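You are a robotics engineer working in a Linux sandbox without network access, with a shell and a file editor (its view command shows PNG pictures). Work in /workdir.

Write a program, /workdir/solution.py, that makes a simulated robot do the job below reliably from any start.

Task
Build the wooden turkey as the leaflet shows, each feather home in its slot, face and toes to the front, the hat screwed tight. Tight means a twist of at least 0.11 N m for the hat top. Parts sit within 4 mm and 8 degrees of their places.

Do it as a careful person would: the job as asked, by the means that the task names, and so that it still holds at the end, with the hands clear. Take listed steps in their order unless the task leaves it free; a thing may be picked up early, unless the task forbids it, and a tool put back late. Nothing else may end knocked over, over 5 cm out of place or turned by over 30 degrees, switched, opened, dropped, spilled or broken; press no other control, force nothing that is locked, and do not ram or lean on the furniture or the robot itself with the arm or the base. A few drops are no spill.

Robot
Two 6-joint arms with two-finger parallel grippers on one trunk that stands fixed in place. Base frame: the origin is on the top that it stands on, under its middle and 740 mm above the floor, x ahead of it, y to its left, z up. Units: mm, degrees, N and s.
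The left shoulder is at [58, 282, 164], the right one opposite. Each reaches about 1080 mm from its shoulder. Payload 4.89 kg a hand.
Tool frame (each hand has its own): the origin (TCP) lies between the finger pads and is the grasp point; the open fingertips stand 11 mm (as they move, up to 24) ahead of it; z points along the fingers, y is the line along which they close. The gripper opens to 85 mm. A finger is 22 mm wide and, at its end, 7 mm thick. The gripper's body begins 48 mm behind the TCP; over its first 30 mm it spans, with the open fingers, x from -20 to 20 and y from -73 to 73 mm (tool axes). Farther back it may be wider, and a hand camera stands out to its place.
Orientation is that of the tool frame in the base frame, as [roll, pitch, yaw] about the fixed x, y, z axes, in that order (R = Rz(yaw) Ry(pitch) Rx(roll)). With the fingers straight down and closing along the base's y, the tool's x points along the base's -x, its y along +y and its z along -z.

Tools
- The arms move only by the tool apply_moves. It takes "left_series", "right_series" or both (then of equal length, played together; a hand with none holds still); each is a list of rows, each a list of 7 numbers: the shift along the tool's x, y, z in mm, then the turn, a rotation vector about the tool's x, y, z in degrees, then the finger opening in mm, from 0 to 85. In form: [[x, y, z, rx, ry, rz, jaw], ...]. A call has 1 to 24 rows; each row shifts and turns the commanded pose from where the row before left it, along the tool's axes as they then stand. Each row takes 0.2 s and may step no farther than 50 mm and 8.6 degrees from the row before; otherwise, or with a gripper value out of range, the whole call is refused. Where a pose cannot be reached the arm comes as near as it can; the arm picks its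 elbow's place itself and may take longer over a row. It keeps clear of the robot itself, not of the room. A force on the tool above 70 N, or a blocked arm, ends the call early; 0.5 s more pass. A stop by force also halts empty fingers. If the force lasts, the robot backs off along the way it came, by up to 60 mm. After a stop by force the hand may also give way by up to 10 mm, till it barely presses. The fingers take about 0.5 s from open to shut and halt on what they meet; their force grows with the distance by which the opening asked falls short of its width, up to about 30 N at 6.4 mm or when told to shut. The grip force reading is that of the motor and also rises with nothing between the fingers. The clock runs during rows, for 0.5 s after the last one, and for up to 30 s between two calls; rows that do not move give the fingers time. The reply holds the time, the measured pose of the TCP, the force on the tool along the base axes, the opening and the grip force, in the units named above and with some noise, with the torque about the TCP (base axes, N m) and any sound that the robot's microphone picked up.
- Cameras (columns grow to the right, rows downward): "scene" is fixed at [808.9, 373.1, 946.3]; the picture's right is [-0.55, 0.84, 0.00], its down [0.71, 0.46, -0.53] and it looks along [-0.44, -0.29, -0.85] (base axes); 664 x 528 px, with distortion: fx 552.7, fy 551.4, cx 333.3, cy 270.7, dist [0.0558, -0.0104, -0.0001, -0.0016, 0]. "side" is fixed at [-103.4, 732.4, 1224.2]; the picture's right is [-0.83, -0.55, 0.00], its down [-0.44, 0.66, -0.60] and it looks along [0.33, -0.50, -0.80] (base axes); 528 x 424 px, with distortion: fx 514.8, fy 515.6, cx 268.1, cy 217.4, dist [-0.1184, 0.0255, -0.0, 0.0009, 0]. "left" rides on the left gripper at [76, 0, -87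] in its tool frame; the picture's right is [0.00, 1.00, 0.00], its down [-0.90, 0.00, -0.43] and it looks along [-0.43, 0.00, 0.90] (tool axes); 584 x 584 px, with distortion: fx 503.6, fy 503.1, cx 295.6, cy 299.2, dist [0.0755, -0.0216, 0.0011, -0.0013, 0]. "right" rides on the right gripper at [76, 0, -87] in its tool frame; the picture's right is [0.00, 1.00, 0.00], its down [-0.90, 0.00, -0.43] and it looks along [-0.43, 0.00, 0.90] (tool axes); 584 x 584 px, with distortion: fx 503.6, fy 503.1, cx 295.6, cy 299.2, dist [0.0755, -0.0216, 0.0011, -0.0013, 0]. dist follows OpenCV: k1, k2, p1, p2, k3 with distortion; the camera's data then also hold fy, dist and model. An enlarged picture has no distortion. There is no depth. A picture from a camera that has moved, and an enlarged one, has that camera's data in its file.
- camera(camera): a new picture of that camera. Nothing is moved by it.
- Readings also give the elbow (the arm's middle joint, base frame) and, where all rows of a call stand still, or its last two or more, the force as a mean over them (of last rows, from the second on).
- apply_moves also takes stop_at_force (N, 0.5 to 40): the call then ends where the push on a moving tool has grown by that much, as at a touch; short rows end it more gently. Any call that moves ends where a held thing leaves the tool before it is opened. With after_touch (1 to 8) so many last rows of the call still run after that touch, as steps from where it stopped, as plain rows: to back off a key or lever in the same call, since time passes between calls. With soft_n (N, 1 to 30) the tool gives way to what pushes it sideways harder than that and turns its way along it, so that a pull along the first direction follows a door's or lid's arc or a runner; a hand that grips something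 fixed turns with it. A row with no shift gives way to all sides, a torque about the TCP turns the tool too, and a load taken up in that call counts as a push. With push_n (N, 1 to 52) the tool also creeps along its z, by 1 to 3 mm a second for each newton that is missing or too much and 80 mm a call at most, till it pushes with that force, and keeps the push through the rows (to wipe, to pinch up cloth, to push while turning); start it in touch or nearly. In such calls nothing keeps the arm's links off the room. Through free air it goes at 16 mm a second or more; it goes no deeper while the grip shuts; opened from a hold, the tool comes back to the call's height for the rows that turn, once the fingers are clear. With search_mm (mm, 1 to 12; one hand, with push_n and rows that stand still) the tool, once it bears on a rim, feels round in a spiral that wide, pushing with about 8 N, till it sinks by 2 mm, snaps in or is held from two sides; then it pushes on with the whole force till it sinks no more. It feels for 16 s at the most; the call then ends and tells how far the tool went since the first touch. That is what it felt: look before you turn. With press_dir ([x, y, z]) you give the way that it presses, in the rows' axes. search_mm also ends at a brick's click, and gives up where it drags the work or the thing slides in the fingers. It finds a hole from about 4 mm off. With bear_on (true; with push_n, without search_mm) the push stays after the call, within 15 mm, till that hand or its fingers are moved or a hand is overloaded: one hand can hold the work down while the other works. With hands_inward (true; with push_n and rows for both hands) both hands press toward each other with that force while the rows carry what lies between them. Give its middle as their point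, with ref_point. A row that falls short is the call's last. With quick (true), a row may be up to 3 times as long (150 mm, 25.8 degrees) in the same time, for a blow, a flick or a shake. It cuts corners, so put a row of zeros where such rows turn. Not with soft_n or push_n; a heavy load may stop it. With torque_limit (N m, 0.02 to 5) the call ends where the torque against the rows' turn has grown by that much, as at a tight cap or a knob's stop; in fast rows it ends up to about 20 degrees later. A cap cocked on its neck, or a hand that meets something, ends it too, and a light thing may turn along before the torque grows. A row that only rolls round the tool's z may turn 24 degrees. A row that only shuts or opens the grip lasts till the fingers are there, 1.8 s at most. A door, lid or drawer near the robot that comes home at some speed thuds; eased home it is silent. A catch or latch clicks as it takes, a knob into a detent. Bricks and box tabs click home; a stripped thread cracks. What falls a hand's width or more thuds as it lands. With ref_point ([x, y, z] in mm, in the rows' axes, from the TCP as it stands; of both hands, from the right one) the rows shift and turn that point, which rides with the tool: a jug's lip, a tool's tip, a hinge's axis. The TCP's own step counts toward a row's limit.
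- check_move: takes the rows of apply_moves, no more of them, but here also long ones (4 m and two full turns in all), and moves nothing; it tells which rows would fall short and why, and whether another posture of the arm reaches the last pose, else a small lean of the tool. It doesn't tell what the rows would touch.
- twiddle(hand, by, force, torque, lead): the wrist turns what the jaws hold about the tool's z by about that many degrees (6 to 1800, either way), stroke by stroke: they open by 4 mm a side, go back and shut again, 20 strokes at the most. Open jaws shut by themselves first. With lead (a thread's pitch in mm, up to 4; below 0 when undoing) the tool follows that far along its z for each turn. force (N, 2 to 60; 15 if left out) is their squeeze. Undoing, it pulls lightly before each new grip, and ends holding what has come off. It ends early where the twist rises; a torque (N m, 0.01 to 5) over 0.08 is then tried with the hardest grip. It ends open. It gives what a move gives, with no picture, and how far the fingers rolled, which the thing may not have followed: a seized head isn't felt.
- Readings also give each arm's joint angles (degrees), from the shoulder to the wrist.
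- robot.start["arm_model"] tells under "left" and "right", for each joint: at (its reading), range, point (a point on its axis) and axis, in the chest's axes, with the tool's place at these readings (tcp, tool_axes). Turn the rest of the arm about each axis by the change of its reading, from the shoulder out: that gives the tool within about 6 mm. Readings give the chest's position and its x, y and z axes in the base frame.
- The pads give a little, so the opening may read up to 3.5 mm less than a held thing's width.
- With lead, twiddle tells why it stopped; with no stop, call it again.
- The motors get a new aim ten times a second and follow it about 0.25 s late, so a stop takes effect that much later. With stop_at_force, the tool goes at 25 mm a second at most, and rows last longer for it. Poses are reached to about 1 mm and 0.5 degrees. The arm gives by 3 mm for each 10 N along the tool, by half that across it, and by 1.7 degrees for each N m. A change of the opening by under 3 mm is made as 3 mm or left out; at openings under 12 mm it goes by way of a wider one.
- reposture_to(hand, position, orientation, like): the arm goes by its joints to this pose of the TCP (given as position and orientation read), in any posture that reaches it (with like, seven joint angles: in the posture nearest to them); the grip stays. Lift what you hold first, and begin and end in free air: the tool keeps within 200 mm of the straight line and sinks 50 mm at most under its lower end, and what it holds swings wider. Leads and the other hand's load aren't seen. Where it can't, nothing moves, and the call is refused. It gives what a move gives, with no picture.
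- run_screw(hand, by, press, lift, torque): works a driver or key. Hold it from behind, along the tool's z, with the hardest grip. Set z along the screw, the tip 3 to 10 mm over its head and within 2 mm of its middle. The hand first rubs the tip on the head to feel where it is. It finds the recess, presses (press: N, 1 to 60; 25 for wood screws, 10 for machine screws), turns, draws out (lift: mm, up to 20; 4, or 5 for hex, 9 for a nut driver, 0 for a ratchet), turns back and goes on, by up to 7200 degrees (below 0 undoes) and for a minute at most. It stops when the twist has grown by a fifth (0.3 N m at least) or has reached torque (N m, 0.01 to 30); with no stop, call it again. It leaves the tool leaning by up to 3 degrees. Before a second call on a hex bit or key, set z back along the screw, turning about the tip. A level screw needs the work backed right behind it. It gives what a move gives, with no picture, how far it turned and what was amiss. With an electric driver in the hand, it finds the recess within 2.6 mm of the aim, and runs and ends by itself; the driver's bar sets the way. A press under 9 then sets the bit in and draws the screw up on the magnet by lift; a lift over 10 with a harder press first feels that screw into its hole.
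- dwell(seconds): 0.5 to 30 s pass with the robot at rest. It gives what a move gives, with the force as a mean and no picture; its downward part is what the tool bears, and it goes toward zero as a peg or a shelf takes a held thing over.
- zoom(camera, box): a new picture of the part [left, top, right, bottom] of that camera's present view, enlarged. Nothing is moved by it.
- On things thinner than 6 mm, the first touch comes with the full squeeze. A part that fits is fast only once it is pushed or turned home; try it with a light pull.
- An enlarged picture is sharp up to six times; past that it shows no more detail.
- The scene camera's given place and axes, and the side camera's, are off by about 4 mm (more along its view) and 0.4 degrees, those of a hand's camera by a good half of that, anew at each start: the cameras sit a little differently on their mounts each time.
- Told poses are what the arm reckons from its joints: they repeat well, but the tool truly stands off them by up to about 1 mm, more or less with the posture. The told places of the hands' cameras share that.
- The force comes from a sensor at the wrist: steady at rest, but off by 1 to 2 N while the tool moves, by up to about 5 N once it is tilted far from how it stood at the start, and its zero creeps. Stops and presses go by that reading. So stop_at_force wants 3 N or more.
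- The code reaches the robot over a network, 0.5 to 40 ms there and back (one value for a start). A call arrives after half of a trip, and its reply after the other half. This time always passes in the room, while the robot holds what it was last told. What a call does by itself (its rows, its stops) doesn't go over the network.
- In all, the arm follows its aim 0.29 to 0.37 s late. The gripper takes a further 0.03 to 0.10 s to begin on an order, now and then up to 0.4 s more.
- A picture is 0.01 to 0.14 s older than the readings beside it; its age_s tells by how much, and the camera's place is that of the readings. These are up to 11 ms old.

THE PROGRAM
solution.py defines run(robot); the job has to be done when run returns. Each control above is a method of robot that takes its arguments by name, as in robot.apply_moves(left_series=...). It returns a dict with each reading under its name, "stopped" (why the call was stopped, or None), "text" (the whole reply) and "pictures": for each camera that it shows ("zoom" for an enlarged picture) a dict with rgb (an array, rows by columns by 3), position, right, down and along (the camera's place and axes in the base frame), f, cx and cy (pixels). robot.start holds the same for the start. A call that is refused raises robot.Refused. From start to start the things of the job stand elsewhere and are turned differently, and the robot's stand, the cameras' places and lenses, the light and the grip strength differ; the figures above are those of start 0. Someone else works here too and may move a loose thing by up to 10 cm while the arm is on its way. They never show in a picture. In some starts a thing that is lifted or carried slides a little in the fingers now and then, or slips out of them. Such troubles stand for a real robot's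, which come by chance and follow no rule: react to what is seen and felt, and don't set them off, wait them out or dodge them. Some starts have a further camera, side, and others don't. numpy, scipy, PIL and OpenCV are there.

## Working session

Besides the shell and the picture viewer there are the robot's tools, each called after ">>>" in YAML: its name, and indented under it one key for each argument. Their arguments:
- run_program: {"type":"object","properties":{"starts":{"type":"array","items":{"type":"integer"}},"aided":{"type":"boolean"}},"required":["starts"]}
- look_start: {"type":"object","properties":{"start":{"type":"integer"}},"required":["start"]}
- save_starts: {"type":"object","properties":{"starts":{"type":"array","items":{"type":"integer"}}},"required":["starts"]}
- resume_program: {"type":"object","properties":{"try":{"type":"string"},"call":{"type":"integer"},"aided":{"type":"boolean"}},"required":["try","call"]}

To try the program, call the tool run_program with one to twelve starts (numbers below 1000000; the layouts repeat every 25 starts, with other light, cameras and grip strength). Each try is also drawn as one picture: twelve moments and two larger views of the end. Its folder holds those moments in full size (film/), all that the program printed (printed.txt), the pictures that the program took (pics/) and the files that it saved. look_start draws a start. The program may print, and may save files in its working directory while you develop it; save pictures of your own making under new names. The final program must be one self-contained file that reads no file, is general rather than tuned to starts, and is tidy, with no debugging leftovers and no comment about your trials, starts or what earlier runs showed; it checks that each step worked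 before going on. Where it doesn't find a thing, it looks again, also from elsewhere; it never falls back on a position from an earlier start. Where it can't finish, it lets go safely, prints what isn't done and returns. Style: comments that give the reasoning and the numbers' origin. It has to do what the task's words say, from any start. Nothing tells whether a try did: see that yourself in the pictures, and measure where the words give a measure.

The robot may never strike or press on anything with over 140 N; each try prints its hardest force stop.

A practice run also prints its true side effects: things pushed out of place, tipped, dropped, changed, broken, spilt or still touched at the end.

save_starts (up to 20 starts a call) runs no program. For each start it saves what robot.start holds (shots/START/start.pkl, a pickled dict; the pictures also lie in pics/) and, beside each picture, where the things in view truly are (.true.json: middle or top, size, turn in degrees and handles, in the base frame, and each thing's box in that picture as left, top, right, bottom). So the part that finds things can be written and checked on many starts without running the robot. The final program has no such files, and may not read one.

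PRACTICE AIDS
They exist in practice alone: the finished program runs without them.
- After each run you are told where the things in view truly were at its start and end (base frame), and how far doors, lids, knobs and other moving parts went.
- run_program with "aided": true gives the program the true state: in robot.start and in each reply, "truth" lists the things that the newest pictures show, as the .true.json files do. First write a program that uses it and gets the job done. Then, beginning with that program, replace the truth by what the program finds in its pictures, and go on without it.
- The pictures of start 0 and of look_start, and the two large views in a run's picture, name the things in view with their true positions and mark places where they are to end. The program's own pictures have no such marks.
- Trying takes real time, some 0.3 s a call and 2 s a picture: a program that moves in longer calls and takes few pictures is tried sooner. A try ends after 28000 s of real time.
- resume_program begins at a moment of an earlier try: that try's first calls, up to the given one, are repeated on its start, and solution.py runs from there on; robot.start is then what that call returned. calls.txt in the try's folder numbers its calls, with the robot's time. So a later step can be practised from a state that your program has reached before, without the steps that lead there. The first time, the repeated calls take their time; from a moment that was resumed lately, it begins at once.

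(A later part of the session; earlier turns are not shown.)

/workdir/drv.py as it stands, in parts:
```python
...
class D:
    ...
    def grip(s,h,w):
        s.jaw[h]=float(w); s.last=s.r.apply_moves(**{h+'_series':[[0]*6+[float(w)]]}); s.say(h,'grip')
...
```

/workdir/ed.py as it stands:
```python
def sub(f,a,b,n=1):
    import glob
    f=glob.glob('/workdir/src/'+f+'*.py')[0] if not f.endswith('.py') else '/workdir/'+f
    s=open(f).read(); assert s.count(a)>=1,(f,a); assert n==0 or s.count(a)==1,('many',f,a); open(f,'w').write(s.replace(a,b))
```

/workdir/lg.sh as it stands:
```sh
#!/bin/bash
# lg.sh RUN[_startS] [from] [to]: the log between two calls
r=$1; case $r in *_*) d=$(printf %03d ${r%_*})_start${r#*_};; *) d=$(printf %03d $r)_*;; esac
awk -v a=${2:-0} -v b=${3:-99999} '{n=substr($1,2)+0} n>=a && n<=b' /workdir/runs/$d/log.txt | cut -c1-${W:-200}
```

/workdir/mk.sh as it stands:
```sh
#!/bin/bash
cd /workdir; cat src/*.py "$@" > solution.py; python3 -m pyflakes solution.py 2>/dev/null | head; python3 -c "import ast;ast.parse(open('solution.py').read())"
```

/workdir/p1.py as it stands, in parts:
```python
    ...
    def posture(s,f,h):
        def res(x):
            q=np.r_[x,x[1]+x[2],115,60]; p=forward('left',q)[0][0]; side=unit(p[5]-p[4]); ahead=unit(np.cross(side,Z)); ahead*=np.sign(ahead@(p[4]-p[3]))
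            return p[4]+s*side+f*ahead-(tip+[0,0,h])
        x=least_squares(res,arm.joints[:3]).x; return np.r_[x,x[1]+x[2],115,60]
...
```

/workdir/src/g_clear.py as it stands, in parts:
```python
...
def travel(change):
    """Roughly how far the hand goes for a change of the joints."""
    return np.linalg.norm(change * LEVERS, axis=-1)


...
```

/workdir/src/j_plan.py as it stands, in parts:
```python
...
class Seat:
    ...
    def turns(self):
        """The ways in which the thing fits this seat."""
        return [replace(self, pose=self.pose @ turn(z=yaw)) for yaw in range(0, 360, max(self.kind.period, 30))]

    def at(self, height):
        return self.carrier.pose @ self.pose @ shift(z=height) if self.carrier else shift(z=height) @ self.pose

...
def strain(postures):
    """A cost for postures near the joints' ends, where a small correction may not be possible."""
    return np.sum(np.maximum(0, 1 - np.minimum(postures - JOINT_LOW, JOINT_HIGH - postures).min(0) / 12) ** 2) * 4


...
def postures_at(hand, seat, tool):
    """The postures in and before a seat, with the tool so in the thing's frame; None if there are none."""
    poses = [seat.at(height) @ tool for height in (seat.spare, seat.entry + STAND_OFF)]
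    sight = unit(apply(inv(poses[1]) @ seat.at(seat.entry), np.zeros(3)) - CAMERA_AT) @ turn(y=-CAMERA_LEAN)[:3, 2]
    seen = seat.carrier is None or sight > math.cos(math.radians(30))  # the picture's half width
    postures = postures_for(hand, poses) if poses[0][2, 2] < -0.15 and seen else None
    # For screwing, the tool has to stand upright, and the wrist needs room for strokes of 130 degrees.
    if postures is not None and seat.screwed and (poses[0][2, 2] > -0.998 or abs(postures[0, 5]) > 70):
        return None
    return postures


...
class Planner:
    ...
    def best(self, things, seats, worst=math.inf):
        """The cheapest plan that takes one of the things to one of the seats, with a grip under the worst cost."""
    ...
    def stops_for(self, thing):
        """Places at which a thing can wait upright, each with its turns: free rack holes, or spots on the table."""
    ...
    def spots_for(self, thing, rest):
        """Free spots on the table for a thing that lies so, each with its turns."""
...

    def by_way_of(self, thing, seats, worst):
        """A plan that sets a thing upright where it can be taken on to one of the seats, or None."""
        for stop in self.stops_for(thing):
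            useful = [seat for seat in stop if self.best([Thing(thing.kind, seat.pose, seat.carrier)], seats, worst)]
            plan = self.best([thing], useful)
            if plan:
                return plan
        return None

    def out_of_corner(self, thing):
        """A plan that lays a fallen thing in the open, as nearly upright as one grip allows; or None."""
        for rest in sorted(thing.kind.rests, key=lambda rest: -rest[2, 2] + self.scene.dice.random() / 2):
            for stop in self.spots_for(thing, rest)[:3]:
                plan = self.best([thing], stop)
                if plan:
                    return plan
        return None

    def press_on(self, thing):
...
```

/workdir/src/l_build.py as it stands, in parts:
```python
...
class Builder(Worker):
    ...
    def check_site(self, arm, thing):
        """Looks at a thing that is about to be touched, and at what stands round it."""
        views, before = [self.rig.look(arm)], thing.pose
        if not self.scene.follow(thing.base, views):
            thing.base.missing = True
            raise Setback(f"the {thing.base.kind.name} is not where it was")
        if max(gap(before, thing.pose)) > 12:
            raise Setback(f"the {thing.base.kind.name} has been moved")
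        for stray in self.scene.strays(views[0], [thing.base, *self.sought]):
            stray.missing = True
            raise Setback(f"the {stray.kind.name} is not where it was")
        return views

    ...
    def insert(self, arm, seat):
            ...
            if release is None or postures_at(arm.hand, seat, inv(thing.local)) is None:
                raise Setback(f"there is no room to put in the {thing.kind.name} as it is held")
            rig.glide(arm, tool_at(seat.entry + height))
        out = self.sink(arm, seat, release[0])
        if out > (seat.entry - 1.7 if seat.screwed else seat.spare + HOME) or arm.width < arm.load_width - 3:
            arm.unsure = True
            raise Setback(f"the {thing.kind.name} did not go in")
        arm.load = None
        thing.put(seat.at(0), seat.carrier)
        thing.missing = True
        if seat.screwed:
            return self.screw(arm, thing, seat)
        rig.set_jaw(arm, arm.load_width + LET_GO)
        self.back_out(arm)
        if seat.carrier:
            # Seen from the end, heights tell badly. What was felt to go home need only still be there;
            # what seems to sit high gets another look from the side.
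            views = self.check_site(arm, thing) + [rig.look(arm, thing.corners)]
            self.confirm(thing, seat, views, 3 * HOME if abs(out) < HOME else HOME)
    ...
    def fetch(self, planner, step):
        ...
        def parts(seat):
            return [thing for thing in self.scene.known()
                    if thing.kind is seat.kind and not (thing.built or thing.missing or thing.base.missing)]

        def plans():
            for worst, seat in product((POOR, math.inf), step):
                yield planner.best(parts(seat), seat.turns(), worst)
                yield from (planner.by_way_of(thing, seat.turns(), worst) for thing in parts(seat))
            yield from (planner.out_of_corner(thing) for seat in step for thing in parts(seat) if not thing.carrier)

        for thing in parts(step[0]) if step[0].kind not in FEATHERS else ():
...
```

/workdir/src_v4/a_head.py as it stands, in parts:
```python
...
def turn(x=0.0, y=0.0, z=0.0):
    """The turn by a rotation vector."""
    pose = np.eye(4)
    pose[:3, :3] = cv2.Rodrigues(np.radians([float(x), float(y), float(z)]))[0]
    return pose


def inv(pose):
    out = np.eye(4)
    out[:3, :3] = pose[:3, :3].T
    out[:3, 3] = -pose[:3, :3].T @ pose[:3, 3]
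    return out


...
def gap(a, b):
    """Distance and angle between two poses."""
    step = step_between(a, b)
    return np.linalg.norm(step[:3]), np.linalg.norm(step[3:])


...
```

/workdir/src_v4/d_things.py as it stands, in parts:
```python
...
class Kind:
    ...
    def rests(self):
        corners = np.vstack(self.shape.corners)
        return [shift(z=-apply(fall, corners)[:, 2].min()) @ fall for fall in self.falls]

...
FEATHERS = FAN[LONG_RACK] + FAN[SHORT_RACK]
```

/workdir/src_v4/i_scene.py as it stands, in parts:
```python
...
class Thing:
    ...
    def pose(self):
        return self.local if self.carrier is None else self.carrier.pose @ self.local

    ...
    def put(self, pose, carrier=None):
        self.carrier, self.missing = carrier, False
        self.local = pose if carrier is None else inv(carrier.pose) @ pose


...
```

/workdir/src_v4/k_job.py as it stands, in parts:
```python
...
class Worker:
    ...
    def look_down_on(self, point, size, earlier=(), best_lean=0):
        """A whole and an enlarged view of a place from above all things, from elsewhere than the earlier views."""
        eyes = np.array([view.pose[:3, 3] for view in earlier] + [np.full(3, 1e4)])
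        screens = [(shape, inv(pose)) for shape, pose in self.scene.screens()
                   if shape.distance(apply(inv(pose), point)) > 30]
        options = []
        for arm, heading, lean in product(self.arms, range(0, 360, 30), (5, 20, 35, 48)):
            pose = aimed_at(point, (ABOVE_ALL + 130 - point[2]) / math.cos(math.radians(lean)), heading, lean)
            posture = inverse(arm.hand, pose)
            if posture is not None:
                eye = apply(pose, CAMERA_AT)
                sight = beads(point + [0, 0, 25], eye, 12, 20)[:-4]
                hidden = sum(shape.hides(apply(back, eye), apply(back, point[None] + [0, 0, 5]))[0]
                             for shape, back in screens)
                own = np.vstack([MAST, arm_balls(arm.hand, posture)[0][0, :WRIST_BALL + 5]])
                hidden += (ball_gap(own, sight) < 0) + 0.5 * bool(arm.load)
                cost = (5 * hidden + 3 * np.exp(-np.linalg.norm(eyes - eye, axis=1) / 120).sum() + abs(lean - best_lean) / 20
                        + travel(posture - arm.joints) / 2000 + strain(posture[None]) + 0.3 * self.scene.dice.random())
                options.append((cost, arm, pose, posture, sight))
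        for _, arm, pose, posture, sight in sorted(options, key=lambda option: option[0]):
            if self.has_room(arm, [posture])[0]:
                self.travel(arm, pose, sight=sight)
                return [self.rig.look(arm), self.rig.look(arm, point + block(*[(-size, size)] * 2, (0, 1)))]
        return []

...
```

```bash
cd /workdir && cp -r src src_v5 && cat > /tmp/e.py <<'EOF'
from ed import sub
sub('j_', "sight > math.cos(math.radians(30))  # the picture's half width", "sight > math.cos(math.radians(36))  # about the picture's edge")
sub('j_', '''    def by_way_of(self, thing, seats, worst):
        """A plan that sets a thing upright where it can be taken on to one of the seats, or None."""
        for stop in self.stops_for(thing):
            useful = [seat for seat in stop if self.best([Thing(thing.kind, seat.pose, seat.carrier)], seats, worst)]
            plan = self.best([thing], useful)
            if plan:
                return plan
        return None

    def out_of_corner(self, thing):
        """A plan that lays a fallen thing in the open, as nearly upright as one grip allows; or None."""
        for rest in sorted(thing.kind.rests, key=lambda rest: -rest[2, 2] + self.scene.dice.random() / 2):
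            for stop in self.spots_for(thing, rest)[:3]:
                plan = self.best([thing], stop)
                if plan:
                    return plan
        return None
''', '''    def by_way_of(self, thing, stops, seats, worst=math.inf):
        """A plan that takes a thing to a stop from which it can be taken on to one of the seats, or None."""
        for stop in filter(lambda stop: self.best([thing], stop), stops):
            useful = [seat for seat in stop if self.best([Thing(thing.kind, seat.pose, seat.carrier)], seats, worst)]
            plan = self.best([thing], useful)
            if plan:
                return plan
        return None

    def ways_out_of_corner(self, thing):
        """Plans, or None, that set a fallen thing upright; else lay it so that the next grip can; else anyhow."""
        upright = self.stops_for(thing)
        yield from (self.best([thing], stop) for stop in upright)
        lying = [stop for rest in thing.kind.rests[1:] for stop in self.spots_for(thing, rest)[:2]]
        self.scene.dice.shuffle(lying)
        yield self.by_way_of(thing, lying, [seat for stop in upright[:3] for seat in stop])
        yield from (self.best([thing], stop) for stop in lying)
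''')
sub('l_', '''                yield planner.best(parts(seat), seat.turns(), worst)
                yield from (planner.by_way_of(thing, seat.turns(), worst) for thing in parts(seat))
            yield from (planner.out_of_corner(thing) for seat in step for thing in parts(seat) if not thing.carrier)
''', '''                # How the square hole of a part is turned shows well only once it stands upright.
                ready = [thing for thing in parts(seat) if thing.kind in FEATHERS or thing.pose[2, 2] > 0.9]
                yield planner.best(ready, seat.turns(), worst)
                for thing in parts(seat):
                    yield planner.by_way_of(thing, planner.stops_for(thing), seat.turns(), worst)
            for thing in (thing for seat in step for thing in parts(seat) if not thing.carrier):
                yield from planner.ways_out_of_corner(thing)
''')
sub('l_', '''        thing.put(seat.at(0), seat.carrier)
        thing.missing = True
        if seat.screwed:''', '''        thing.put(seat.at(0), seat.carrier)
        thing.missing, thing.fallen = True, seat.carrier is None  # on the table it may roll or topple
        if seat.screwed:''')
sub('l_', '''        if max(gap(before, thing.pose)) > 12:
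''', '''        if max(gap(before, thing.pose)) > 12:
            thing.missing = thing.fallen  # it may also lie otherwise than it seemed
''')
sub('k_', '''                cost = (5 * hidden + 3 * np.exp(-np.linalg.norm(eyes - eye, axis=1) / 120).sum() + abs(lean - best_lean) / 20
                        + travel(posture - arm.joints) / 2000 + strain(posture[None]) + 0.3 * self.scene.dice.random())
''', '''                alike = np.exp(-np.linalg.norm(eyes - eye, axis=1) / 120).sum()
                # An arm that reaches far into the other one's half hems that one in.
                across = max(-pose[1, 3] if arm.hand == "left" else pose[1, 3], 0)
                cost = (5 * hidden + 3 * alike + (across / 200) ** 2 + abs(lean - best_lean) / 20 + strain(posture[None])
                        + travel(posture - arm.joints) / 2000 + 0.3 * self.scene.dice.random())
''')
EOF
python3 /tmp/e.py && ./mk.sh devlog.py && cat sim2.py
```

```text
"""Kinematic walk through the whole job, without pictures."""
from sim import *
import builtins
def rand_layout(B,seed):
    r=np.random.default_rng(seed); sc=B.scene; U=r.uniform
    for t in sc.loose: t.local=None
    sx,sy=U(165,505),U(-130,150)
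    gens=[(sc.stand,lambda:(sx,sy,r.choice([-90,-90,90,180,0])+U(-13,13))),
      (sc.racks[0],lambda:(U(260,450),sy+U(230,330),U(-125,-60))),(sc.racks[1],lambda:(U(210,380),sy-U(200,320),U(72,120))),
      (sc.cards[0],lambda:(U(410,565),sy+U(240,380),U(-10,10))),(sc.cards[1],lambda:(U(410,520),sy-U(250,430),U(-10,10)))]
    gens+=[(t,lambda:(U(-10,520),U(-480,480),U(-180,180))) for t in sc.parts.values()]
    for t,g in gens:
        pts=m.surface_points((t.kind.bulk or t.kind.shape).corners,15.)
        for k in range(3000):
            P=on_table(*g()); q=apply(P,pts)
            d=sc.room_at(q,[t]).min() if sc.known([t]) else 99
            if d>(25 if t not in sc.cards else 10) and (t not in sc.parts.values() or off_robot(q).min()>40): t.put(P); break
        else: return rand_layout(B,seed+100000)
def kinematic(B,log):
    rig=B.rig
    def follow(arm,poses,**k):
        for p in poses:
            q=inverse(arm.hand,p)
            if q is not None: arm.joints=q
        arm.pose=poses[-1]; B.rows+=len(poses)
        arm.width=arm.jaw if arm.jaw>0 else B.w
    rig.follow=follow; rig.look=lambda *a,**k: None; B.rows=0
    def check_site(arm,thing): return [None]
    B.check_site=check_site; B.sight=lambda *a: None
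    B.scene.sort_feathers=lambda *a: None; B.scene.in_seat=lambda t,s,v: Fit(s[0],1,100)
    def look_for(t): t.missing=False
    B.look_for=look_for; B.inspect=lambda: setattr(B,'inspected',True)
    def screw(arm,hat,seat): hat.built=seat.name; hat.missing=False; arm.jaw=arm.width=40
    B.screw=screw
    def sink(arm,seat,h): follow(arm,[seat.at(h)@inv(arm.load.local)]); return h
    B.sink=sink
    def show(arm):
        flip = np.eye(4) if arm.hand == "left" else MIRROR
        B.travel(arm, flip @ SHOWING @ flip); B.travel(B.idle(arm), flip @ aimed_at(apply(SHOWING, [0, 0, 40]), 300, 90, 70) @ flip); arm.unsure=False; log.append('show')
    B.show=show
    reach=B.reach
    def rch(plan):
        B.w=plan.grip.width; t=plan.thing
        if t.kind is STAND: s=step_between(t.pose,plan.seat.at(0)); log.append(f'slide({np.hypot(*s[:2]):.0f},{s[5]:.0f})')
        elif plan.seat.name is None: log.append('relay:'+t.kind.name.replace(' feather',''))
        elif plan.grip.cost>=POOR: log.append('poor:'+plan.seat.name.replace(' feather in',''))
        reach(plan)
    B.reach=rch
    m.print=lambda s: log.append('!'+s[14:70])
def walk(s):
    B=fresh(s if s<13 else 0); log=[]
    if s>=13: rand_layout(B,s)
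    st=B.scene.stand.pose; t0=time.time()
    m.PATIENCE=3; kinematic(B,log); B.build(); left=[x.name for st_ in B.open_seats() for x in st_]
    from itertools import groupby
    print(s,f'({st[0,3]:.0f},{st[1,3]:.0f};{yaw_of(st):.0f})','OK' if not left else 'FAIL '+left[0],f'{time.time()-t0:.0f}s rows {B.rows}',' '.join(k+(f'x{n}' if (n:=len(list(g)))>1 else '') for k,g in groupby(log))[:330],flush=True)
    return B
if __name__=='__main__':
    from multiprocessing import Pool
    def w(s): walk(s)
    with Pool(2) as p: p.map(w,range(int(sys.argv[1]),int(sys.argv[2])),1)
```

```bash
cd /workdir && sed -n '/def tumbled_poses/,$p' src/f_search.py; export OMP_NUM_THREADS=1 OPENBLAS_NUM_THREADS=1; timeout 550 python3 sim2.py 0 16; pkill -f sim2.py
```

```text
def tumbled_poses(kind, views, masks, region, obstacles, dice):
    """Poses, in any way of lying, whose outline best covers the kind's colour in all the views.

    A swarm of poses starts where all views show that colour; the best of them breed the next swarm."""
    shape, colour = kind.shape, kind.colour
    maps = []
    for view in views:
        tints = view.tints(np.stack(np.meshgrid(*map(np.arange, view.size)), -1))
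        own = likeness(tints, colour)
        maps.append(np.float32(np.clip(4 * own / (own + likeness(tints, "table") + 0.4) - 1.6, -1, 1)))

    def votes(places):
        for view, image, mask in zip(views, maps, masks):
            pixels, depths = view.project(places)
            yield view, view.sample(image, pixels) * view.shows(pixels, depths, mask)

    def gain(poses):
        points, normals = skin_of(shape)
        places, facing = placed(poses, points), normals @ poses[:, :3, :3].swapaxes(1, 2)
        covered = sum(np.mean(vote * np.maximum(np.sum(facing * unit(view.pose[:3, 3] - places), -1), 0), 1)
                      for view, vote in votes(places)) / len(views)
        depth = np.min([places[:, ::4, 2]] + [other.distance(apply(inv(pose), places[:, ::4])) for other, pose in near], 0)
        return covered + 0.01 * np.minimum(depth.min(1) + 2, 0)

    spots = np.vstack([table_grid(region, 4, height) for height in range(4, 80, 8)])
    odds = np.maximum(sum(vote for _, vote in votes(spots)), 0).ravel() ** 6 + 1e-9
    spots = spots.reshape(-1, 3)
    for _ in range(3):
        first = spots[np.argmax(cv2.blur(odds.reshape(-1, len(np.arange(*region[:, 1], 4))), (5, 5)))]
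        inside = np.linalg.norm((spots - first)[:, :2], axis=1) < shape.radius
        near = [(other, pose) for other, pose in obstacles if other.distance(apply(inv(pose), first)) < 2 * shape.radius]
        swarm = np.tile(np.eye(4), (1500, 1, 1))
        swarm[:, :3, :3] = Rotation.random(len(swarm), random_state=dice).as_matrix()
        swarm[:, :3, 3] = dice.choice(spots[inside], len(swarm), p=odds[inside] / odds[inside].sum())
        centred = shift(*-shape.middle)
        for spread in np.geomspace(1, 0.08, 12):
            parents = swarm[np.argsort(-gain(swarm @ centred))[:30]]
            swarm = np.repeat(parents, 15, 0)
            swarm[:, :3, :3] = Rotation.from_rotvec(dice.normal(0, 0.3 * spread, (len(swarm), 3))).as_matrix() @ swarm[:, :3, :3]
            swarm[:, :3, 3] += dice.normal(0, 7 * spread, (len(swarm), 3))
            swarm[::15] = parents
        yield parents[0] @ centred
        odds[inside] = 1e-9


def table_bounds(views):
    """The range of x and y in which the table's plane looks grey in the views."""
    grid = table_grid(TABLE, 10, 0)
    grey = count = 0
    for view in views:
        pixels, depths = view.project(grid)
        seen, tints = view.shows(pixels, depths), view.tints(pixels)
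        grey = grey + seen * (np.linalg.norm(tints[..., 1:], axis=-1) < 0.09) * (tints[..., 0] > -0.5)
        count = count + seen
    plain = cv2.erode(np.uint8(grey > 0.6 * count), np.ones((5, 5), np.uint8))
    spots = grid[plain > 0][:, :2]
    return np.array([spots.min(0) - 20, spots.max(0) + 20]) if len(spots) > 2000 else TABLE
0 (246,83;-91) OK 15s rows 1450 slide(15,0)
1 (501,81;-170) OK 15s rows 1367 slide(47,36)
2 (370,-87;13) OK 11s rows 1415 
3 (191,19;-90) OK 14s rows 1495 slide(30,0) relay:short purple
5 (167,65;-92) OK 11s rows 1332 slide(54,-24)
6 (367,-0;96) OK 9s rows 1274 
4 (228,-117;-168) OK 27s rows 1702 slide(15,0) relay:hat show
8 (232,-34;-170) OK 10s rows 1377 
7 (382,145;-95) OK 16s rows 1578 relay:long red show
9 (268,79;-85) OK 10s rows 1339 slide(15,0)
10 (289,-29;-90) OK 10s rows 1313 
12 (401,-122;89) OK 12s rows 1452 relay:hat show
13 (459,109;-96) OK 9s rows 1419 slide(34,0)
11 (298,121;-89) OK 27s rows 1324 relay:short purple
15 (401,98;-102) OK 10s rows 1366 slide(15,0)
14 (448,-29;-81) OK 15s rows 1414 slide(34,48)
```

```bash
cd /workdir && cat > /tmp/e.py <<'EOF'
from ed import sub
sub('l_', '''        thing.missing, thing.fallen = True, seat.carrier is None  # on the table it may roll or topple
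''', '''        thing.missing = True
        # What is not set down squarely on its foot may roll or topple.
        thing.fallen = not seat.carrier and (thing.fallen or thing.kind in FEATHERS or seat.pose[2, 2] < 0.9)
''')
sub('l_', "thing.carrier, thing.local, thing.fallen = arm, inv(plan.grip.tool), False", "thing.carrier, thing.local = arm, inv(plan.grip.tool)")
sub('f_', '''        yield parents[0] @ centred
''', '''        # Feet and brim are the same on both faces, so the upper face is taken for the top.
        yield parents[0] @ turn(y=180 * (parents[0][2, 2] < 0 and kind not in FEATHERS)) @ centred
''')
EOF
python3 /tmp/e.py && ./mk.sh devlog.py
```

```text
(no output)
```

>>> run_program:
  starts: [28,33,30,62]

```text
start 28: the program ran to its end; ended at 896 s after 504 calls; force stops 0; side effects: none; picture: runs/037_start28/film.png
truly, at the start (base frame, mm): turkey stand middle [190.0, 20.0, 81.0], turned -90.0 degrees; red feather middle [275.0, 169.0, 75.0], turned -88.0 degrees; orange feather middle [271.0, 337.0, 75.0], turned -88.0 degrees; yellow feather middle [337.0, 255.0, 75.0], turned -88.0 degrees; green feather middle [274.0, 225.0, 75.0], turned -88.0 degrees; yellow feather middle [338.0, 199.0, 75.0], turned -88.0 degrees; orange feather middle [272.0, 281.0, 75.0], turned -88.0 degrees; red feather middle [336.0, 311.0, 75.0], turned -88.0 degrees; purple feather middle [328.0, -201.0, 51.0], turned -89.0 degrees; cream feather middle [264.0, -178.0, 51.0], turned -89.0 degrees; blue feather middle [327.0, -153.0, 51.0], turned -89.0 degrees; blue feather middle [263.0, -130.0, 51.0], turned -89.0 degrees; cream feather middle [329.0, -249.0, 51.0], turned -89.0 degrees; purple feather middle [265.0, -226.0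, 51.0], turned -89.0 degrees; orange feet middle [-5.0, 137.0, 5.0], turned -5.0 degrees; turkey body middle [194.0, -263.0, 28.0], turned 171.0 degrees
truly, at the end (base frame, mm): turkey stand middle [159.0, 20.0, 81.0], turned -89.0 degrees; red feather middle [223.0, -74.0, 87.0], turned -89.0 degrees; orange feather middle [224.0, -48.0, 113.0], turned 91.0 degrees; yellow feather middle [224.0, -16.0, 129.0], turned -89.0 degrees; green feather middle [222.0, 21.0, 136.0], turned -90.0 degrees; yellow feather middle [223.0, 58.0, 129.0], turned -89.0 degrees; orange feather middle [222.0, 90.0, 113.0], turned -89.0 degrees; red feather middle [221.0, 115.0, 87.0], turned -89.0 degrees; purple feather middle [185.0, 86.0, 84.0], turned -89.0 degrees; cream feather middle [185.0, 63.0, 102.0], turned -89.0 degrees; blue feather middle [186.0, 36.0, 111.0], turned -89.0 degrees; blue feather middle [186.0, 5.0, 111.0], turned -89.0 degrees; cream feather middle [187.0, -22.0, 102.0], turned -89.0 degrees; purple feather middle [187.0, -45.0, 84.0], turned -89.0 degrees; orange feet middle [103.0, 19.0, 25.0], turned -90.0 degrees; turkey body middle [116.0, 20.0, 58.0], turned -179.0 degrees
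[504] The turkey is built and its hat is tight.

start 33: the program ran to its end; ended at 834 s after 474 calls; force stops 0; side effects: none; picture: runs/037_start33/film.png
truly, at the start (base frame, mm): turkey stand middle [231.0, -34.0, 81.0], turned -171.0 degrees; red feather middle [333.0, 168.0, 75.0], turned -115.0 degrees; orange feather middle [404.0, 320.0, 75.0], turned -115.0 degrees; yellow feather middle [426.0, 217.0, 75.0], turned -115.0 degrees; green feather middle [357.0, 219.0, 75.0], turned -115.0 degrees; yellow feather middle [403.0, 166.0, 75.0], turned -115.0 degrees; orange feather middle [380.0, 270.0, 75.0], turned -115.0 degrees; red feather middle [450.0, 268.0, 75.0], turned -115.0 degrees; purple feather middle [342.0, -306.0, 51.0], turned -62.0 degrees; cream feather middle [274.0, -315.0, 51.0], turned -62.0 degrees; blue feather middle [319.0, -263.0, 51.0], turned -62.0 degrees; blue feather middle [251.0, -272.0, 51.0], turned -62.0 degrees; cream feather middle [365.0, -348.0, 51.0], turned -62.0 degrees; purple feather middle [297.0, -357.0, 51.0], turned -62.0 degrees; orange feet middle [156.0, -214.0, 5.0], turned 171.0 degrees; turkey body middle [429.0, -102.0, 28.0], turned 170.0 degrees
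truly, at the end (base frame, mm): turkey stand middle [231.0, -35.0, 81.0], turned -170.0 degrees; red feather middle [149.0, -114.0, 87.0], turned 10.0 degrees; orange feather middle [174.0, -110.0, 113.0], turned 10.0 degrees; yellow feather middle [205.0, -104.0, 129.0], turned -170.0 degrees; green feather middle [242.0, -97.0, 136.0], turned -170.0 degrees; yellow feather middle [279.0, -91.0, 129.0], turned -170.0 degrees; orange feather middle [310.0, -85.0, 113.0], turned -170.0 degrees; red feather middle [335.0, -80.0, 87.0], turned -170.0 degrees; purple feather middle [300.0, -50.0, 84.0], turned 10.0 degrees; cream feather middle [278.0, -54.0, 102.0], turned 10.0 degrees; blue feather middle [251.0, -59.0, 111.0], turned 10.0 degrees; blue feather middle [220.0, -64.0, 111.0], turned 10.0 degrees; cream feather middle [194.0, -70.0, 102.0], turned 10.0 degrees; purple feather middle [171.0, -74.0, 84.0], turned 10.0 degrees; orange feet middle [221.0, 20.0, 25.0], turned -170.0 degrees; turkey body middle [223.0, 7.0, 58.0], turned -173.0 degrees
[141] Trying again: the long yellow feather did not go in.
[474] The turkey is built and its hat is tight.

start 30: the program ran to its end; ended at 882 s after 504 calls; force stops 0; side effects: none; picture: runs/037_start30/film.png
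truly, at the start (base frame, mm): turkey stand middle [168.0, 63.0, 81.0], turned -92.0 degrees; red feather middle [261.0, 248.0, 75.0], turned -104.0 degrees; orange feather middle [302.0, 411.0, 75.0], turned -104.0 degrees; yellow feather middle [344.0, 314.0, 75.0], turned -104.0 degrees; green feather middle [275.0, 302.0, 75.0], turned -104.0 degrees; yellow feather middle [330.0, 259.0, 75.0], turned -104.0 degrees; orange feather middle [288.0, 356.0, 75.0], turned -104.0 degrees; red feather middle [357.0, 368.0, 75.0], turned -104.0 degrees; purple feather middle [370.0, -241.0, 51.0], turned -93.0 degrees; cream feather middle [307.0, -214.0, 51.0], turned -93.0 degrees; blue feather middle [373.0, -193.0, 51.0], turned -93.0 degrees; blue feather middle [310.0, -166.0, 51.0], turned -93.0 degrees; cream feather middle [368.0, -289.0, 51.0], turned -93.0 degrees; purple feather middle [305.0, -262.0, 51.0], turned -93.0 degrees; orange feet middle [101.0, -156.0, 5.0], turned 35.0 degrees; turkey body middle [233.0, -108.0, 28.0], turned -101.0 degrees
truly, at the end (base frame, mm): turkey stand middle [191.0, 88.0, 81.0], turned -111.0 degrees; red feather middle [284.0, 153.0, 87.0], turned 69.0 degrees; orange feather middle [224.0, 0.0, 113.0], turned 69.0 degrees; yellow feather middle [235.0, 30.0, 129.0], turned -111.0 degrees; green feather middle [249.0, 65.0, 136.0], turned -111.0 degrees; yellow feather middle [263.0, 99.0, 129.0], turned -111.0 degrees; orange feather middle [276.0, 129.0, 113.0], turned -111.0 degrees; red feather middle [214.0, -23.0, 87.0], turned 69.0 degrees; purple feather middle [240.0, 139.0, 84.0], turned 69.0 degrees; cream feather middle [232.0, 117.0, 102.0], turned -111.0 degrees; blue feather middle [210.0,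 63.0, 111.0], turned -111.0 degrees; blue feather middle [221.0, 92.0, 111.0], turned -111.0 degrees; cream feather middle [200.0, 38.0, 102.0], turned -111.0 degrees; purple feather middle [191.0, 17.0, 84.0], turned -111.0 degrees; orange feet middle [138.0, 108.0, 25.0], turned -111.0 degrees; turkey body middle [151.0, 104.0, 58.0], turned -112.0 degrees
[81] Trying again: the long red feather did not go in.
[382] Trying again: the collar has been moved.
[444] Trying again: the stand is not where it was.
[504] The turkey is built and its hat is tight.

start 62: the program ran to its end; ended at 738 s after 491 calls; force stops 0; side effects: none; picture: runs/037_start62/film.png
truly, at the start (base frame, mm): turkey stand middle [399.0, -123.0, 81.0], turned 89.0 degrees; red feather middle [309.0, 93.0, 75.0], turned -124.0 degrees; orange feather middle [404.0, 231.0, 75.0], turned -124.0 degrees; yellow feather middle [410.0, 126.0, 75.0], turned -124.0 degrees; green feather middle [341.0, 139.0, 75.0], turned -124.0 degrees; yellow feather middle [378.0, 80.0, 75.0], turned -124.0 degrees; orange feather middle [373.0, 185.0, 75.0], turned -124.0 degrees; red feather middle [441.0, 172.0, 75.0], turned -124.0 degrees; purple feather middle [391.0, -437.0, 51.0], turned -80.0 degrees; cream feather middle [324.0, -425.0, 51.0], turned -80.0 degrees; blue feather middle [383.0, -390.0, 51.0], turned -80.0 degrees; blue feather middle [315.0, -378.0, 51.0], turned -80.0 degrees; cream feather middle [400.0, -485.0, 51.0], turned -80.0 degrees; purple feather middle [332.0, -472.0, 51.0], turned -80.0 degrees; orange feet middle [139.0, -294.0, 5.0], turned -1.0 degrees; turkey body middle [200.0, -190.0, 28.0], turned -161.0 degrees
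truly, at the end (base frame, mm): turkey stand middle [397.0, -124.0, 81.0], turned 89.0 degrees; red feather middle [332.0, -217.0, 87.0], turned 89.0 degrees; orange feather middle [334.0, -54.0, 113.0], turned -91.0 degrees; yellow feather middle [333.0, -86.0, 129.0], turned -91.0 degrees; green feather middle [334.0, -123.0, 136.0], turned -91.0 degrees; yellow feather middle [333.0, -160.0, 129.0], turned -91.0 degrees; orange feather middle [332.0, -192.0, 113.0], turned -91.0 degrees; red feather middle [335.0, -28.0, 87.0], turned -91.0 degrees; purple feather middle [369.0, -189.0, 84.0], turned 89.0 degrees; cream feather middle [371.0, -81.0, 102.0], turned 89.0 degrees; blue feather middle [370.0, -138.0, 111.0], turned -91.0 degrees; blue feather middle [370.0, -108.0, 111.0], turned -91.0 degrees; cream feather middle [369.0, -166.0, 102.0], turned -91.0 degrees; purple feather middle [371.0, -58.0, 84.0], turned 89.0 degrees; orange feet middle [139.0, -294.0, 5.0], turned -1.0 degrees; turkey body middle [200.0, -190.0, 28.0], turned -161.0 degrees
[57] Trying again: the long red feather did not go in.
[89] Trying again: the long orange feather did not go in.
[140] Trying again: the long yellow feather did not go in.
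[211] Trying again: the short purple feather did not go in.
[331] Trying again: the fingers met something on their way to the feet.
[343] Trying again: the fingers met something on their way to the feet.
[355] Trying again: the fingers met something on their way to the feet.
[367] Trying again: the fingers met something on their way to the feet.
[380] Trying again: the fingers met something on their way to the feet.
[392] Trying again: the fingers met something on their way to the feet.
[403] Trying again: the fingers met something on their way to the feet.
[415] Trying again: the fingers met something on their way to the feet.
[427] Trying again: the fingers met something on their way to the feet.
[438] Trying again: the fingers met something on their way to the feet.
[449] Trying again: the fingers met something on their way to the feet.
[461] Trying again: the fingers met something on their way to the feet.
[474] Trying again: the fingers met something on their way to the feet.
[487] Trying again: the fingers met something on their way to the feet.
[491] Not done: feet, body, wings, collar, head, brim, hat.
```

```bash
cd /workdir && ./lg.sh 37_62 318 395; grep -h '!' runs/037_*/log.txt | cut -c1-220 | head -30
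```

```text
[318 412s]   follow stand True 0.64 n323 s0.54 [-0.  -0.1  0.1]
[319 412s]   sight thing 0.70 n112 [-0.3 -0.1  0.  -0.2  0.  -0.3] tip 0.3
[321 416s]   feel short 4.1 F [ 0.5 -0.1  1.3]
[321 416s]   sink short blue feather in slot 4 to 0: 0.1
[322 417s]   jaw 14 -> 12.7 twist before 0.01
[324 418s]   follow stand True 0.63 n317 s0.52 [-0.  -0.2  0.1]
[325 418s]   in seat short blue feather 0.63 n112 [ 0.9 -0.2 -1.8 -0.1  0.6  0.2]
[325 418s] PICK feet left (140,-281,0;-1) for feet grip cost 0.3 w 56.5 open 76 cpu 35
[328 427s]   follow feet True 0.74 n266 s0.62 [0.1 0.4 0.1]
[329 429s]   ! apply_moves left hand out of reach, approached as far as the arm can: row 5 (row 5: the arm would meet the robot's body; short by 4.0 mm and 0.0 degrees)
[330 429s]   follow feet True 0.83 n268 s0.70 [ 0.1 -0.1 -0.1]
[331 430s]   ! apply_moves left hand out of reach, approached as far as the arm can: row 1 (row 1: the arm would meet the robot's body; short by 4.0 mm and 0.0 degrees)
[331 430s]   feel short 17.4 F [-0.6 -0.8  0.8]
[331 430s] SAY Trying again: the fingers met something on their way to the feet.
[332 432s] LOOK FOR feet
[336 440s]   follow feet True 0.74 n498 s0.67 [0.2 0.4 0.4]
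[336 440s]   looked: missing False (140,-280,0;-1)
[336 440s] PICK feet left (140,-280,0;-1) for feet grip cost 0.3 w 56.5 open 76 cpu 36
[340 450s]   follow feet True 0.81 n287 s0.69 [-0.5 -1.  -0.3]
[341 451s]   ! apply_moves left hand out of reach, approached as far as the arm can: row 5 (row 5: the arm would meet the robot's body; short by 7.0 mm and 0.0 degrees)
[342 451s]   follow feet True 0.81 n286 s0.63 [-0.3  0.6  0.1]
[343 452s]   ! apply_moves left hand out of reach, approached as far as the arm can: row 1 (row 1: the arm would meet the robot's body; short by 4.0 mm and 0.0 degrees)
[343 452s]   feel short 20.3 F [-1.  -1.   0.5]
[343 452s] SAY Trying again: the fingers met something on their way to the feet.
[344 454s] LOOK FOR feet
[349 463s]   follow feet True 0.77 n498 s0.70 [ 0.8  1.  -0.3]
[349 463s]   looked: missing False (140,-279,0;-1)
[349 463s] PICK feet left (140,-279,0;-1) for feet grip cost 0.3 w 56.5 open 76 cpu 37
[352 473s]   follow feet True 0.74 n266 s0.63 [-0.4 -0.8  0.1]
[353 474s]   ! apply_moves left hand out of reach, approached as far as the arm can: row 5 (row 5: the arm would meet the robot's body; short by 7.0 mm and 0.0 degrees)
[354 474s]   follow feet True 0.83 n268 s0.70 [ 0.  -0.3 -0.1]
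[355 475s]   ! apply_moves left hand out of reach, approached as far as the arm can: row 1 (row 1: the arm would meet the robot's body; short by 4.0 mm and 0.0 degrees)
[355 475s]   feel short 20.1 F [-0.6 -1.1  0.6]
[355 475s] SAY Trying again: the fingers met something on their way to the feet.
[356 477s] LOOK FOR feet
[360 486s]   follow feet True 0.77 n498 s0.70 [ 0.1  1.3 -0.1]
[360 486s]   looked: missing False (140,-279,0;-1)
[360 486s] PICK feet left (140,-279,0;-1) for feet grip cost 0.3 w 56.5 open 76 cpu 37
[364 496s]   follow feet True 0.80 n286 s0.69 [-0.2 -1.5  0.2]
[365 497s]   ! apply_moves left hand out of reach, approached as far as the arm can: row 5 (row 5: the arm would meet the robot's body; short by 6.0 mm and 0.0 degrees)
[366 497s]   follow feet True 0.82 n286 s0.64 [-0.2  0.3  0.1]
[367 498s]   ! apply_moves left hand out of reach, approached as far as the arm can: row 1 (row 1: the arm would meet the robot's body; short by 4.0 mm and 0.0 degrees)
[367 498s]   feel short 20.1 F [-0.5 -1.5  0.7]
[367 498s] SAY Trying again: the fingers met something on their way to the feet.
[368 500s] LOOK FOR feet
[373 510s]   follow feet True 0.78 n499 s0.71 [ 0.   1.2 -0.5]
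[373 510s]   looked: missing False (139,-279,0;-1)
[373 510s] PICK feet left (139,-279,0;-1) for feet grip cost 0.3 w 56.5 open 76 cpu 38
[377 521s]   follow feet True 0.81 n288 s0.69 [ 0.2 -1.3  0.4]
[378 522s]   ! apply_moves left hand out of reach, approached as far as the arm can: row 5 (row 5: the arm would meet the robot's body; short by 6.0 mm and 0.0 degrees)
[379 522s]   follow feet True 0.81 n286 s0.63 [-0.1 -0.2  0.1]
[380 523s]   ! apply_moves left hand out of reach, approached as far as the arm can: row 1 (row 1: the arm would meet the robot's body; short by 4.0 mm and 0.0 degrees)
[380 523s]   feel short 20.0 F [-0.9 -0.8  0. ]
[380 523s] SAY Trying again: the fingers met something on their way to the feet.
[381 525s] LOOK FOR feet
[386 534s]   follow feet True 0.77 n498 s0.69 [ 0.3  1.4 -0.3]
[386 534s]   looked: missing False (140,-279,0;-1)
[386 534s] PICK feet left (140,-279,0;-1) for feet grip cost 0.3 w 56.5 open 76 cpu 38
[389 544s]   follow feet True 0.73 n266 s0.61 [-0.2 -0.9  0.1]
[390 545s]   ! apply_moves left hand out of reach, approached as far as the arm can: row 5 (row 5: the arm would meet the robot's body; short by 6.0 mm and 0.0 degrees)
[391 545s]   follow feet True 0.83 n268 s0.70 [ 0.1 -0.2  0. ]
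[392 546s]   ! apply_moves left hand out of reach, approached as far as the arm can: row 1 (row 1: the arm would meet the robot's body; short by 4.0 mm and 0.0 degrees)
[392 546s]   feel short 20.3 F [-1.3 -0.3  0.4]
[392 546s] SAY Trying again: the fingers met something on their way to the feet.
[393 548s] LOOK FOR feet
[339 481s]   ! apply_moves the left tool went since the first touch: [-0.3, 0.6, -15.0]
[401 575s]   ! apply_moves the right tool went since the first touch: [-1.9, -1.1, -0.3] | stopped in row 2 (right hand): it sank and bears again, or is held from two sides
[423 617s]   ! apply_moves the left tool went since the first touch: [-0.8, 0.7, 0.0] | stopped in row 2 (left hand): it sank and bears again, or is held from two sides
[448 662s]   ! apply_moves the right tool went since the first touch: [-0.5, 0.3, -17.1] | stopped in row 2 (right hand): it sank and bears again, or is held from two sides
[470 750s]   ! twiddle fingers rolled: 900.0 | strokes: 7
[481 825s]   ! twiddle fingers rolled: 900.0 | strokes: 6
[492 882s]   ! twiddle fingers rolled: 441.0 | strokes: 5 | stopped: the twist at the wrist rose to the torque asked for
[336 465s]   ! apply_moves the left tool went since the first touch: [-0.5, 0.1, -47.2] | stopped in row 2 (left hand): it sank and bears again, or is held from two sides
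[441 620s]   ! apply_moves the right tool went since the first touch: [-6.9, -5.3, -0.8]
[470 728s]   ! twiddle fingers rolled: 900.0 | strokes: 7
[481 803s]   ! twiddle fingers rolled: 900.0 | strokes: 6
[492 862s]   ! twiddle fingers rolled: 441.0 | strokes: 5 | stopped: the twist at the wrist rose to the torque asked for
[334 468s]   ! apply_moves the left tool went since the first touch: [-0.5, 0.2, -41.9] | stopped in row 2 (left hand): it sank and bears again, or is held from two sides
[374 529s]   ! apply_moves the right tool went since the first touch: [-0.1, -0.2, -45.3] | stopped in row 2 (right hand): it sank and bears again, or is held from two sides
[394 563s]   ! apply_moves the right tool went since the first touch: [0.2, 0.5, -9.1] | stopped in row 2 (right hand): it sank and bears again, or is held from two sides
[417 600s]   ! apply_moves the left tool went since the first touch: [-0.3, 0.4, -17.0] | stopped in row 2 (left hand): it sank and bears again, or is held from two sides
[440 696s]   ! twiddle fingers rolled: 900.0 | strokes: 7
[451 772s]   ! twiddle fingers rolled: 900.0 | strokes: 7
[462 821s]   ! twiddle fingers rolled: 355.0 | strokes: 5 | stopped: the twist at the wrist rose to the torque asked for
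[329 429s]   ! apply_moves left hand out of reach, approached as far as the arm can: row 5 (row 5: the arm would meet the robot's body; short by 4.0 mm and 0.0 degrees)
[331 430s]   ! apply_moves left hand out of reach, approached as far as the arm can: row 1 (row 1: the arm would meet the robot's body; short by 4.0 mm and 0.0 degrees)
[341 451s]   ! apply_moves left hand out of reach, approached as far as the arm can: row 5 (row 5: the arm would meet the robot's body; short by 7.0 mm and 0.0 degrees)
[343 452s]   ! apply_moves left hand out of reach, approached as far as the arm can: row 1 (row 1: the arm would meet the robot's body; short by 4.0 mm and 0.0 degrees)
[353 474s]   ! apply_moves left hand out of reach, approached as far as the arm can: row 5 (row 5: the arm would meet the robot's body; short by 7.0 mm and 0.0 degrees)
[355 475s]   ! apply_moves left hand out of reach, approached as far as the arm can: row 1 (row 1: the arm would meet the robot's body; short by 4.0 mm and 0.0 degrees)
[365 497s]   ! apply_moves left hand out of reach, approached as far as the arm can: row 5 (row 5: the arm would meet the robot's body; short by 6.0 mm and 0.0 degrees)
[367 498s]   ! apply_moves left hand out of reach, approached as far as the arm can: row 1 (row 1: the arm would meet the robot's body; short by 4.0 mm and 0.0 degrees)
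[378 522s]   ! apply_moves left hand out of reach, approached as far as the arm can: row 5 (row 5: the arm would meet the robot's body; short by 6.0 mm and 0.0 degrees)
[380 523s]   ! apply_moves left hand out of reach, approached as far as the arm can: row 1 (row 1: the arm would meet the robot's body; short by 4.0 mm and 0.0 degrees)
[390 545s]   ! apply_moves left hand out of reach, approached as far as the arm can: row 5 (row 5: the arm would meet the robot's body; short by 6.0 mm and 0.0 degrees)
```

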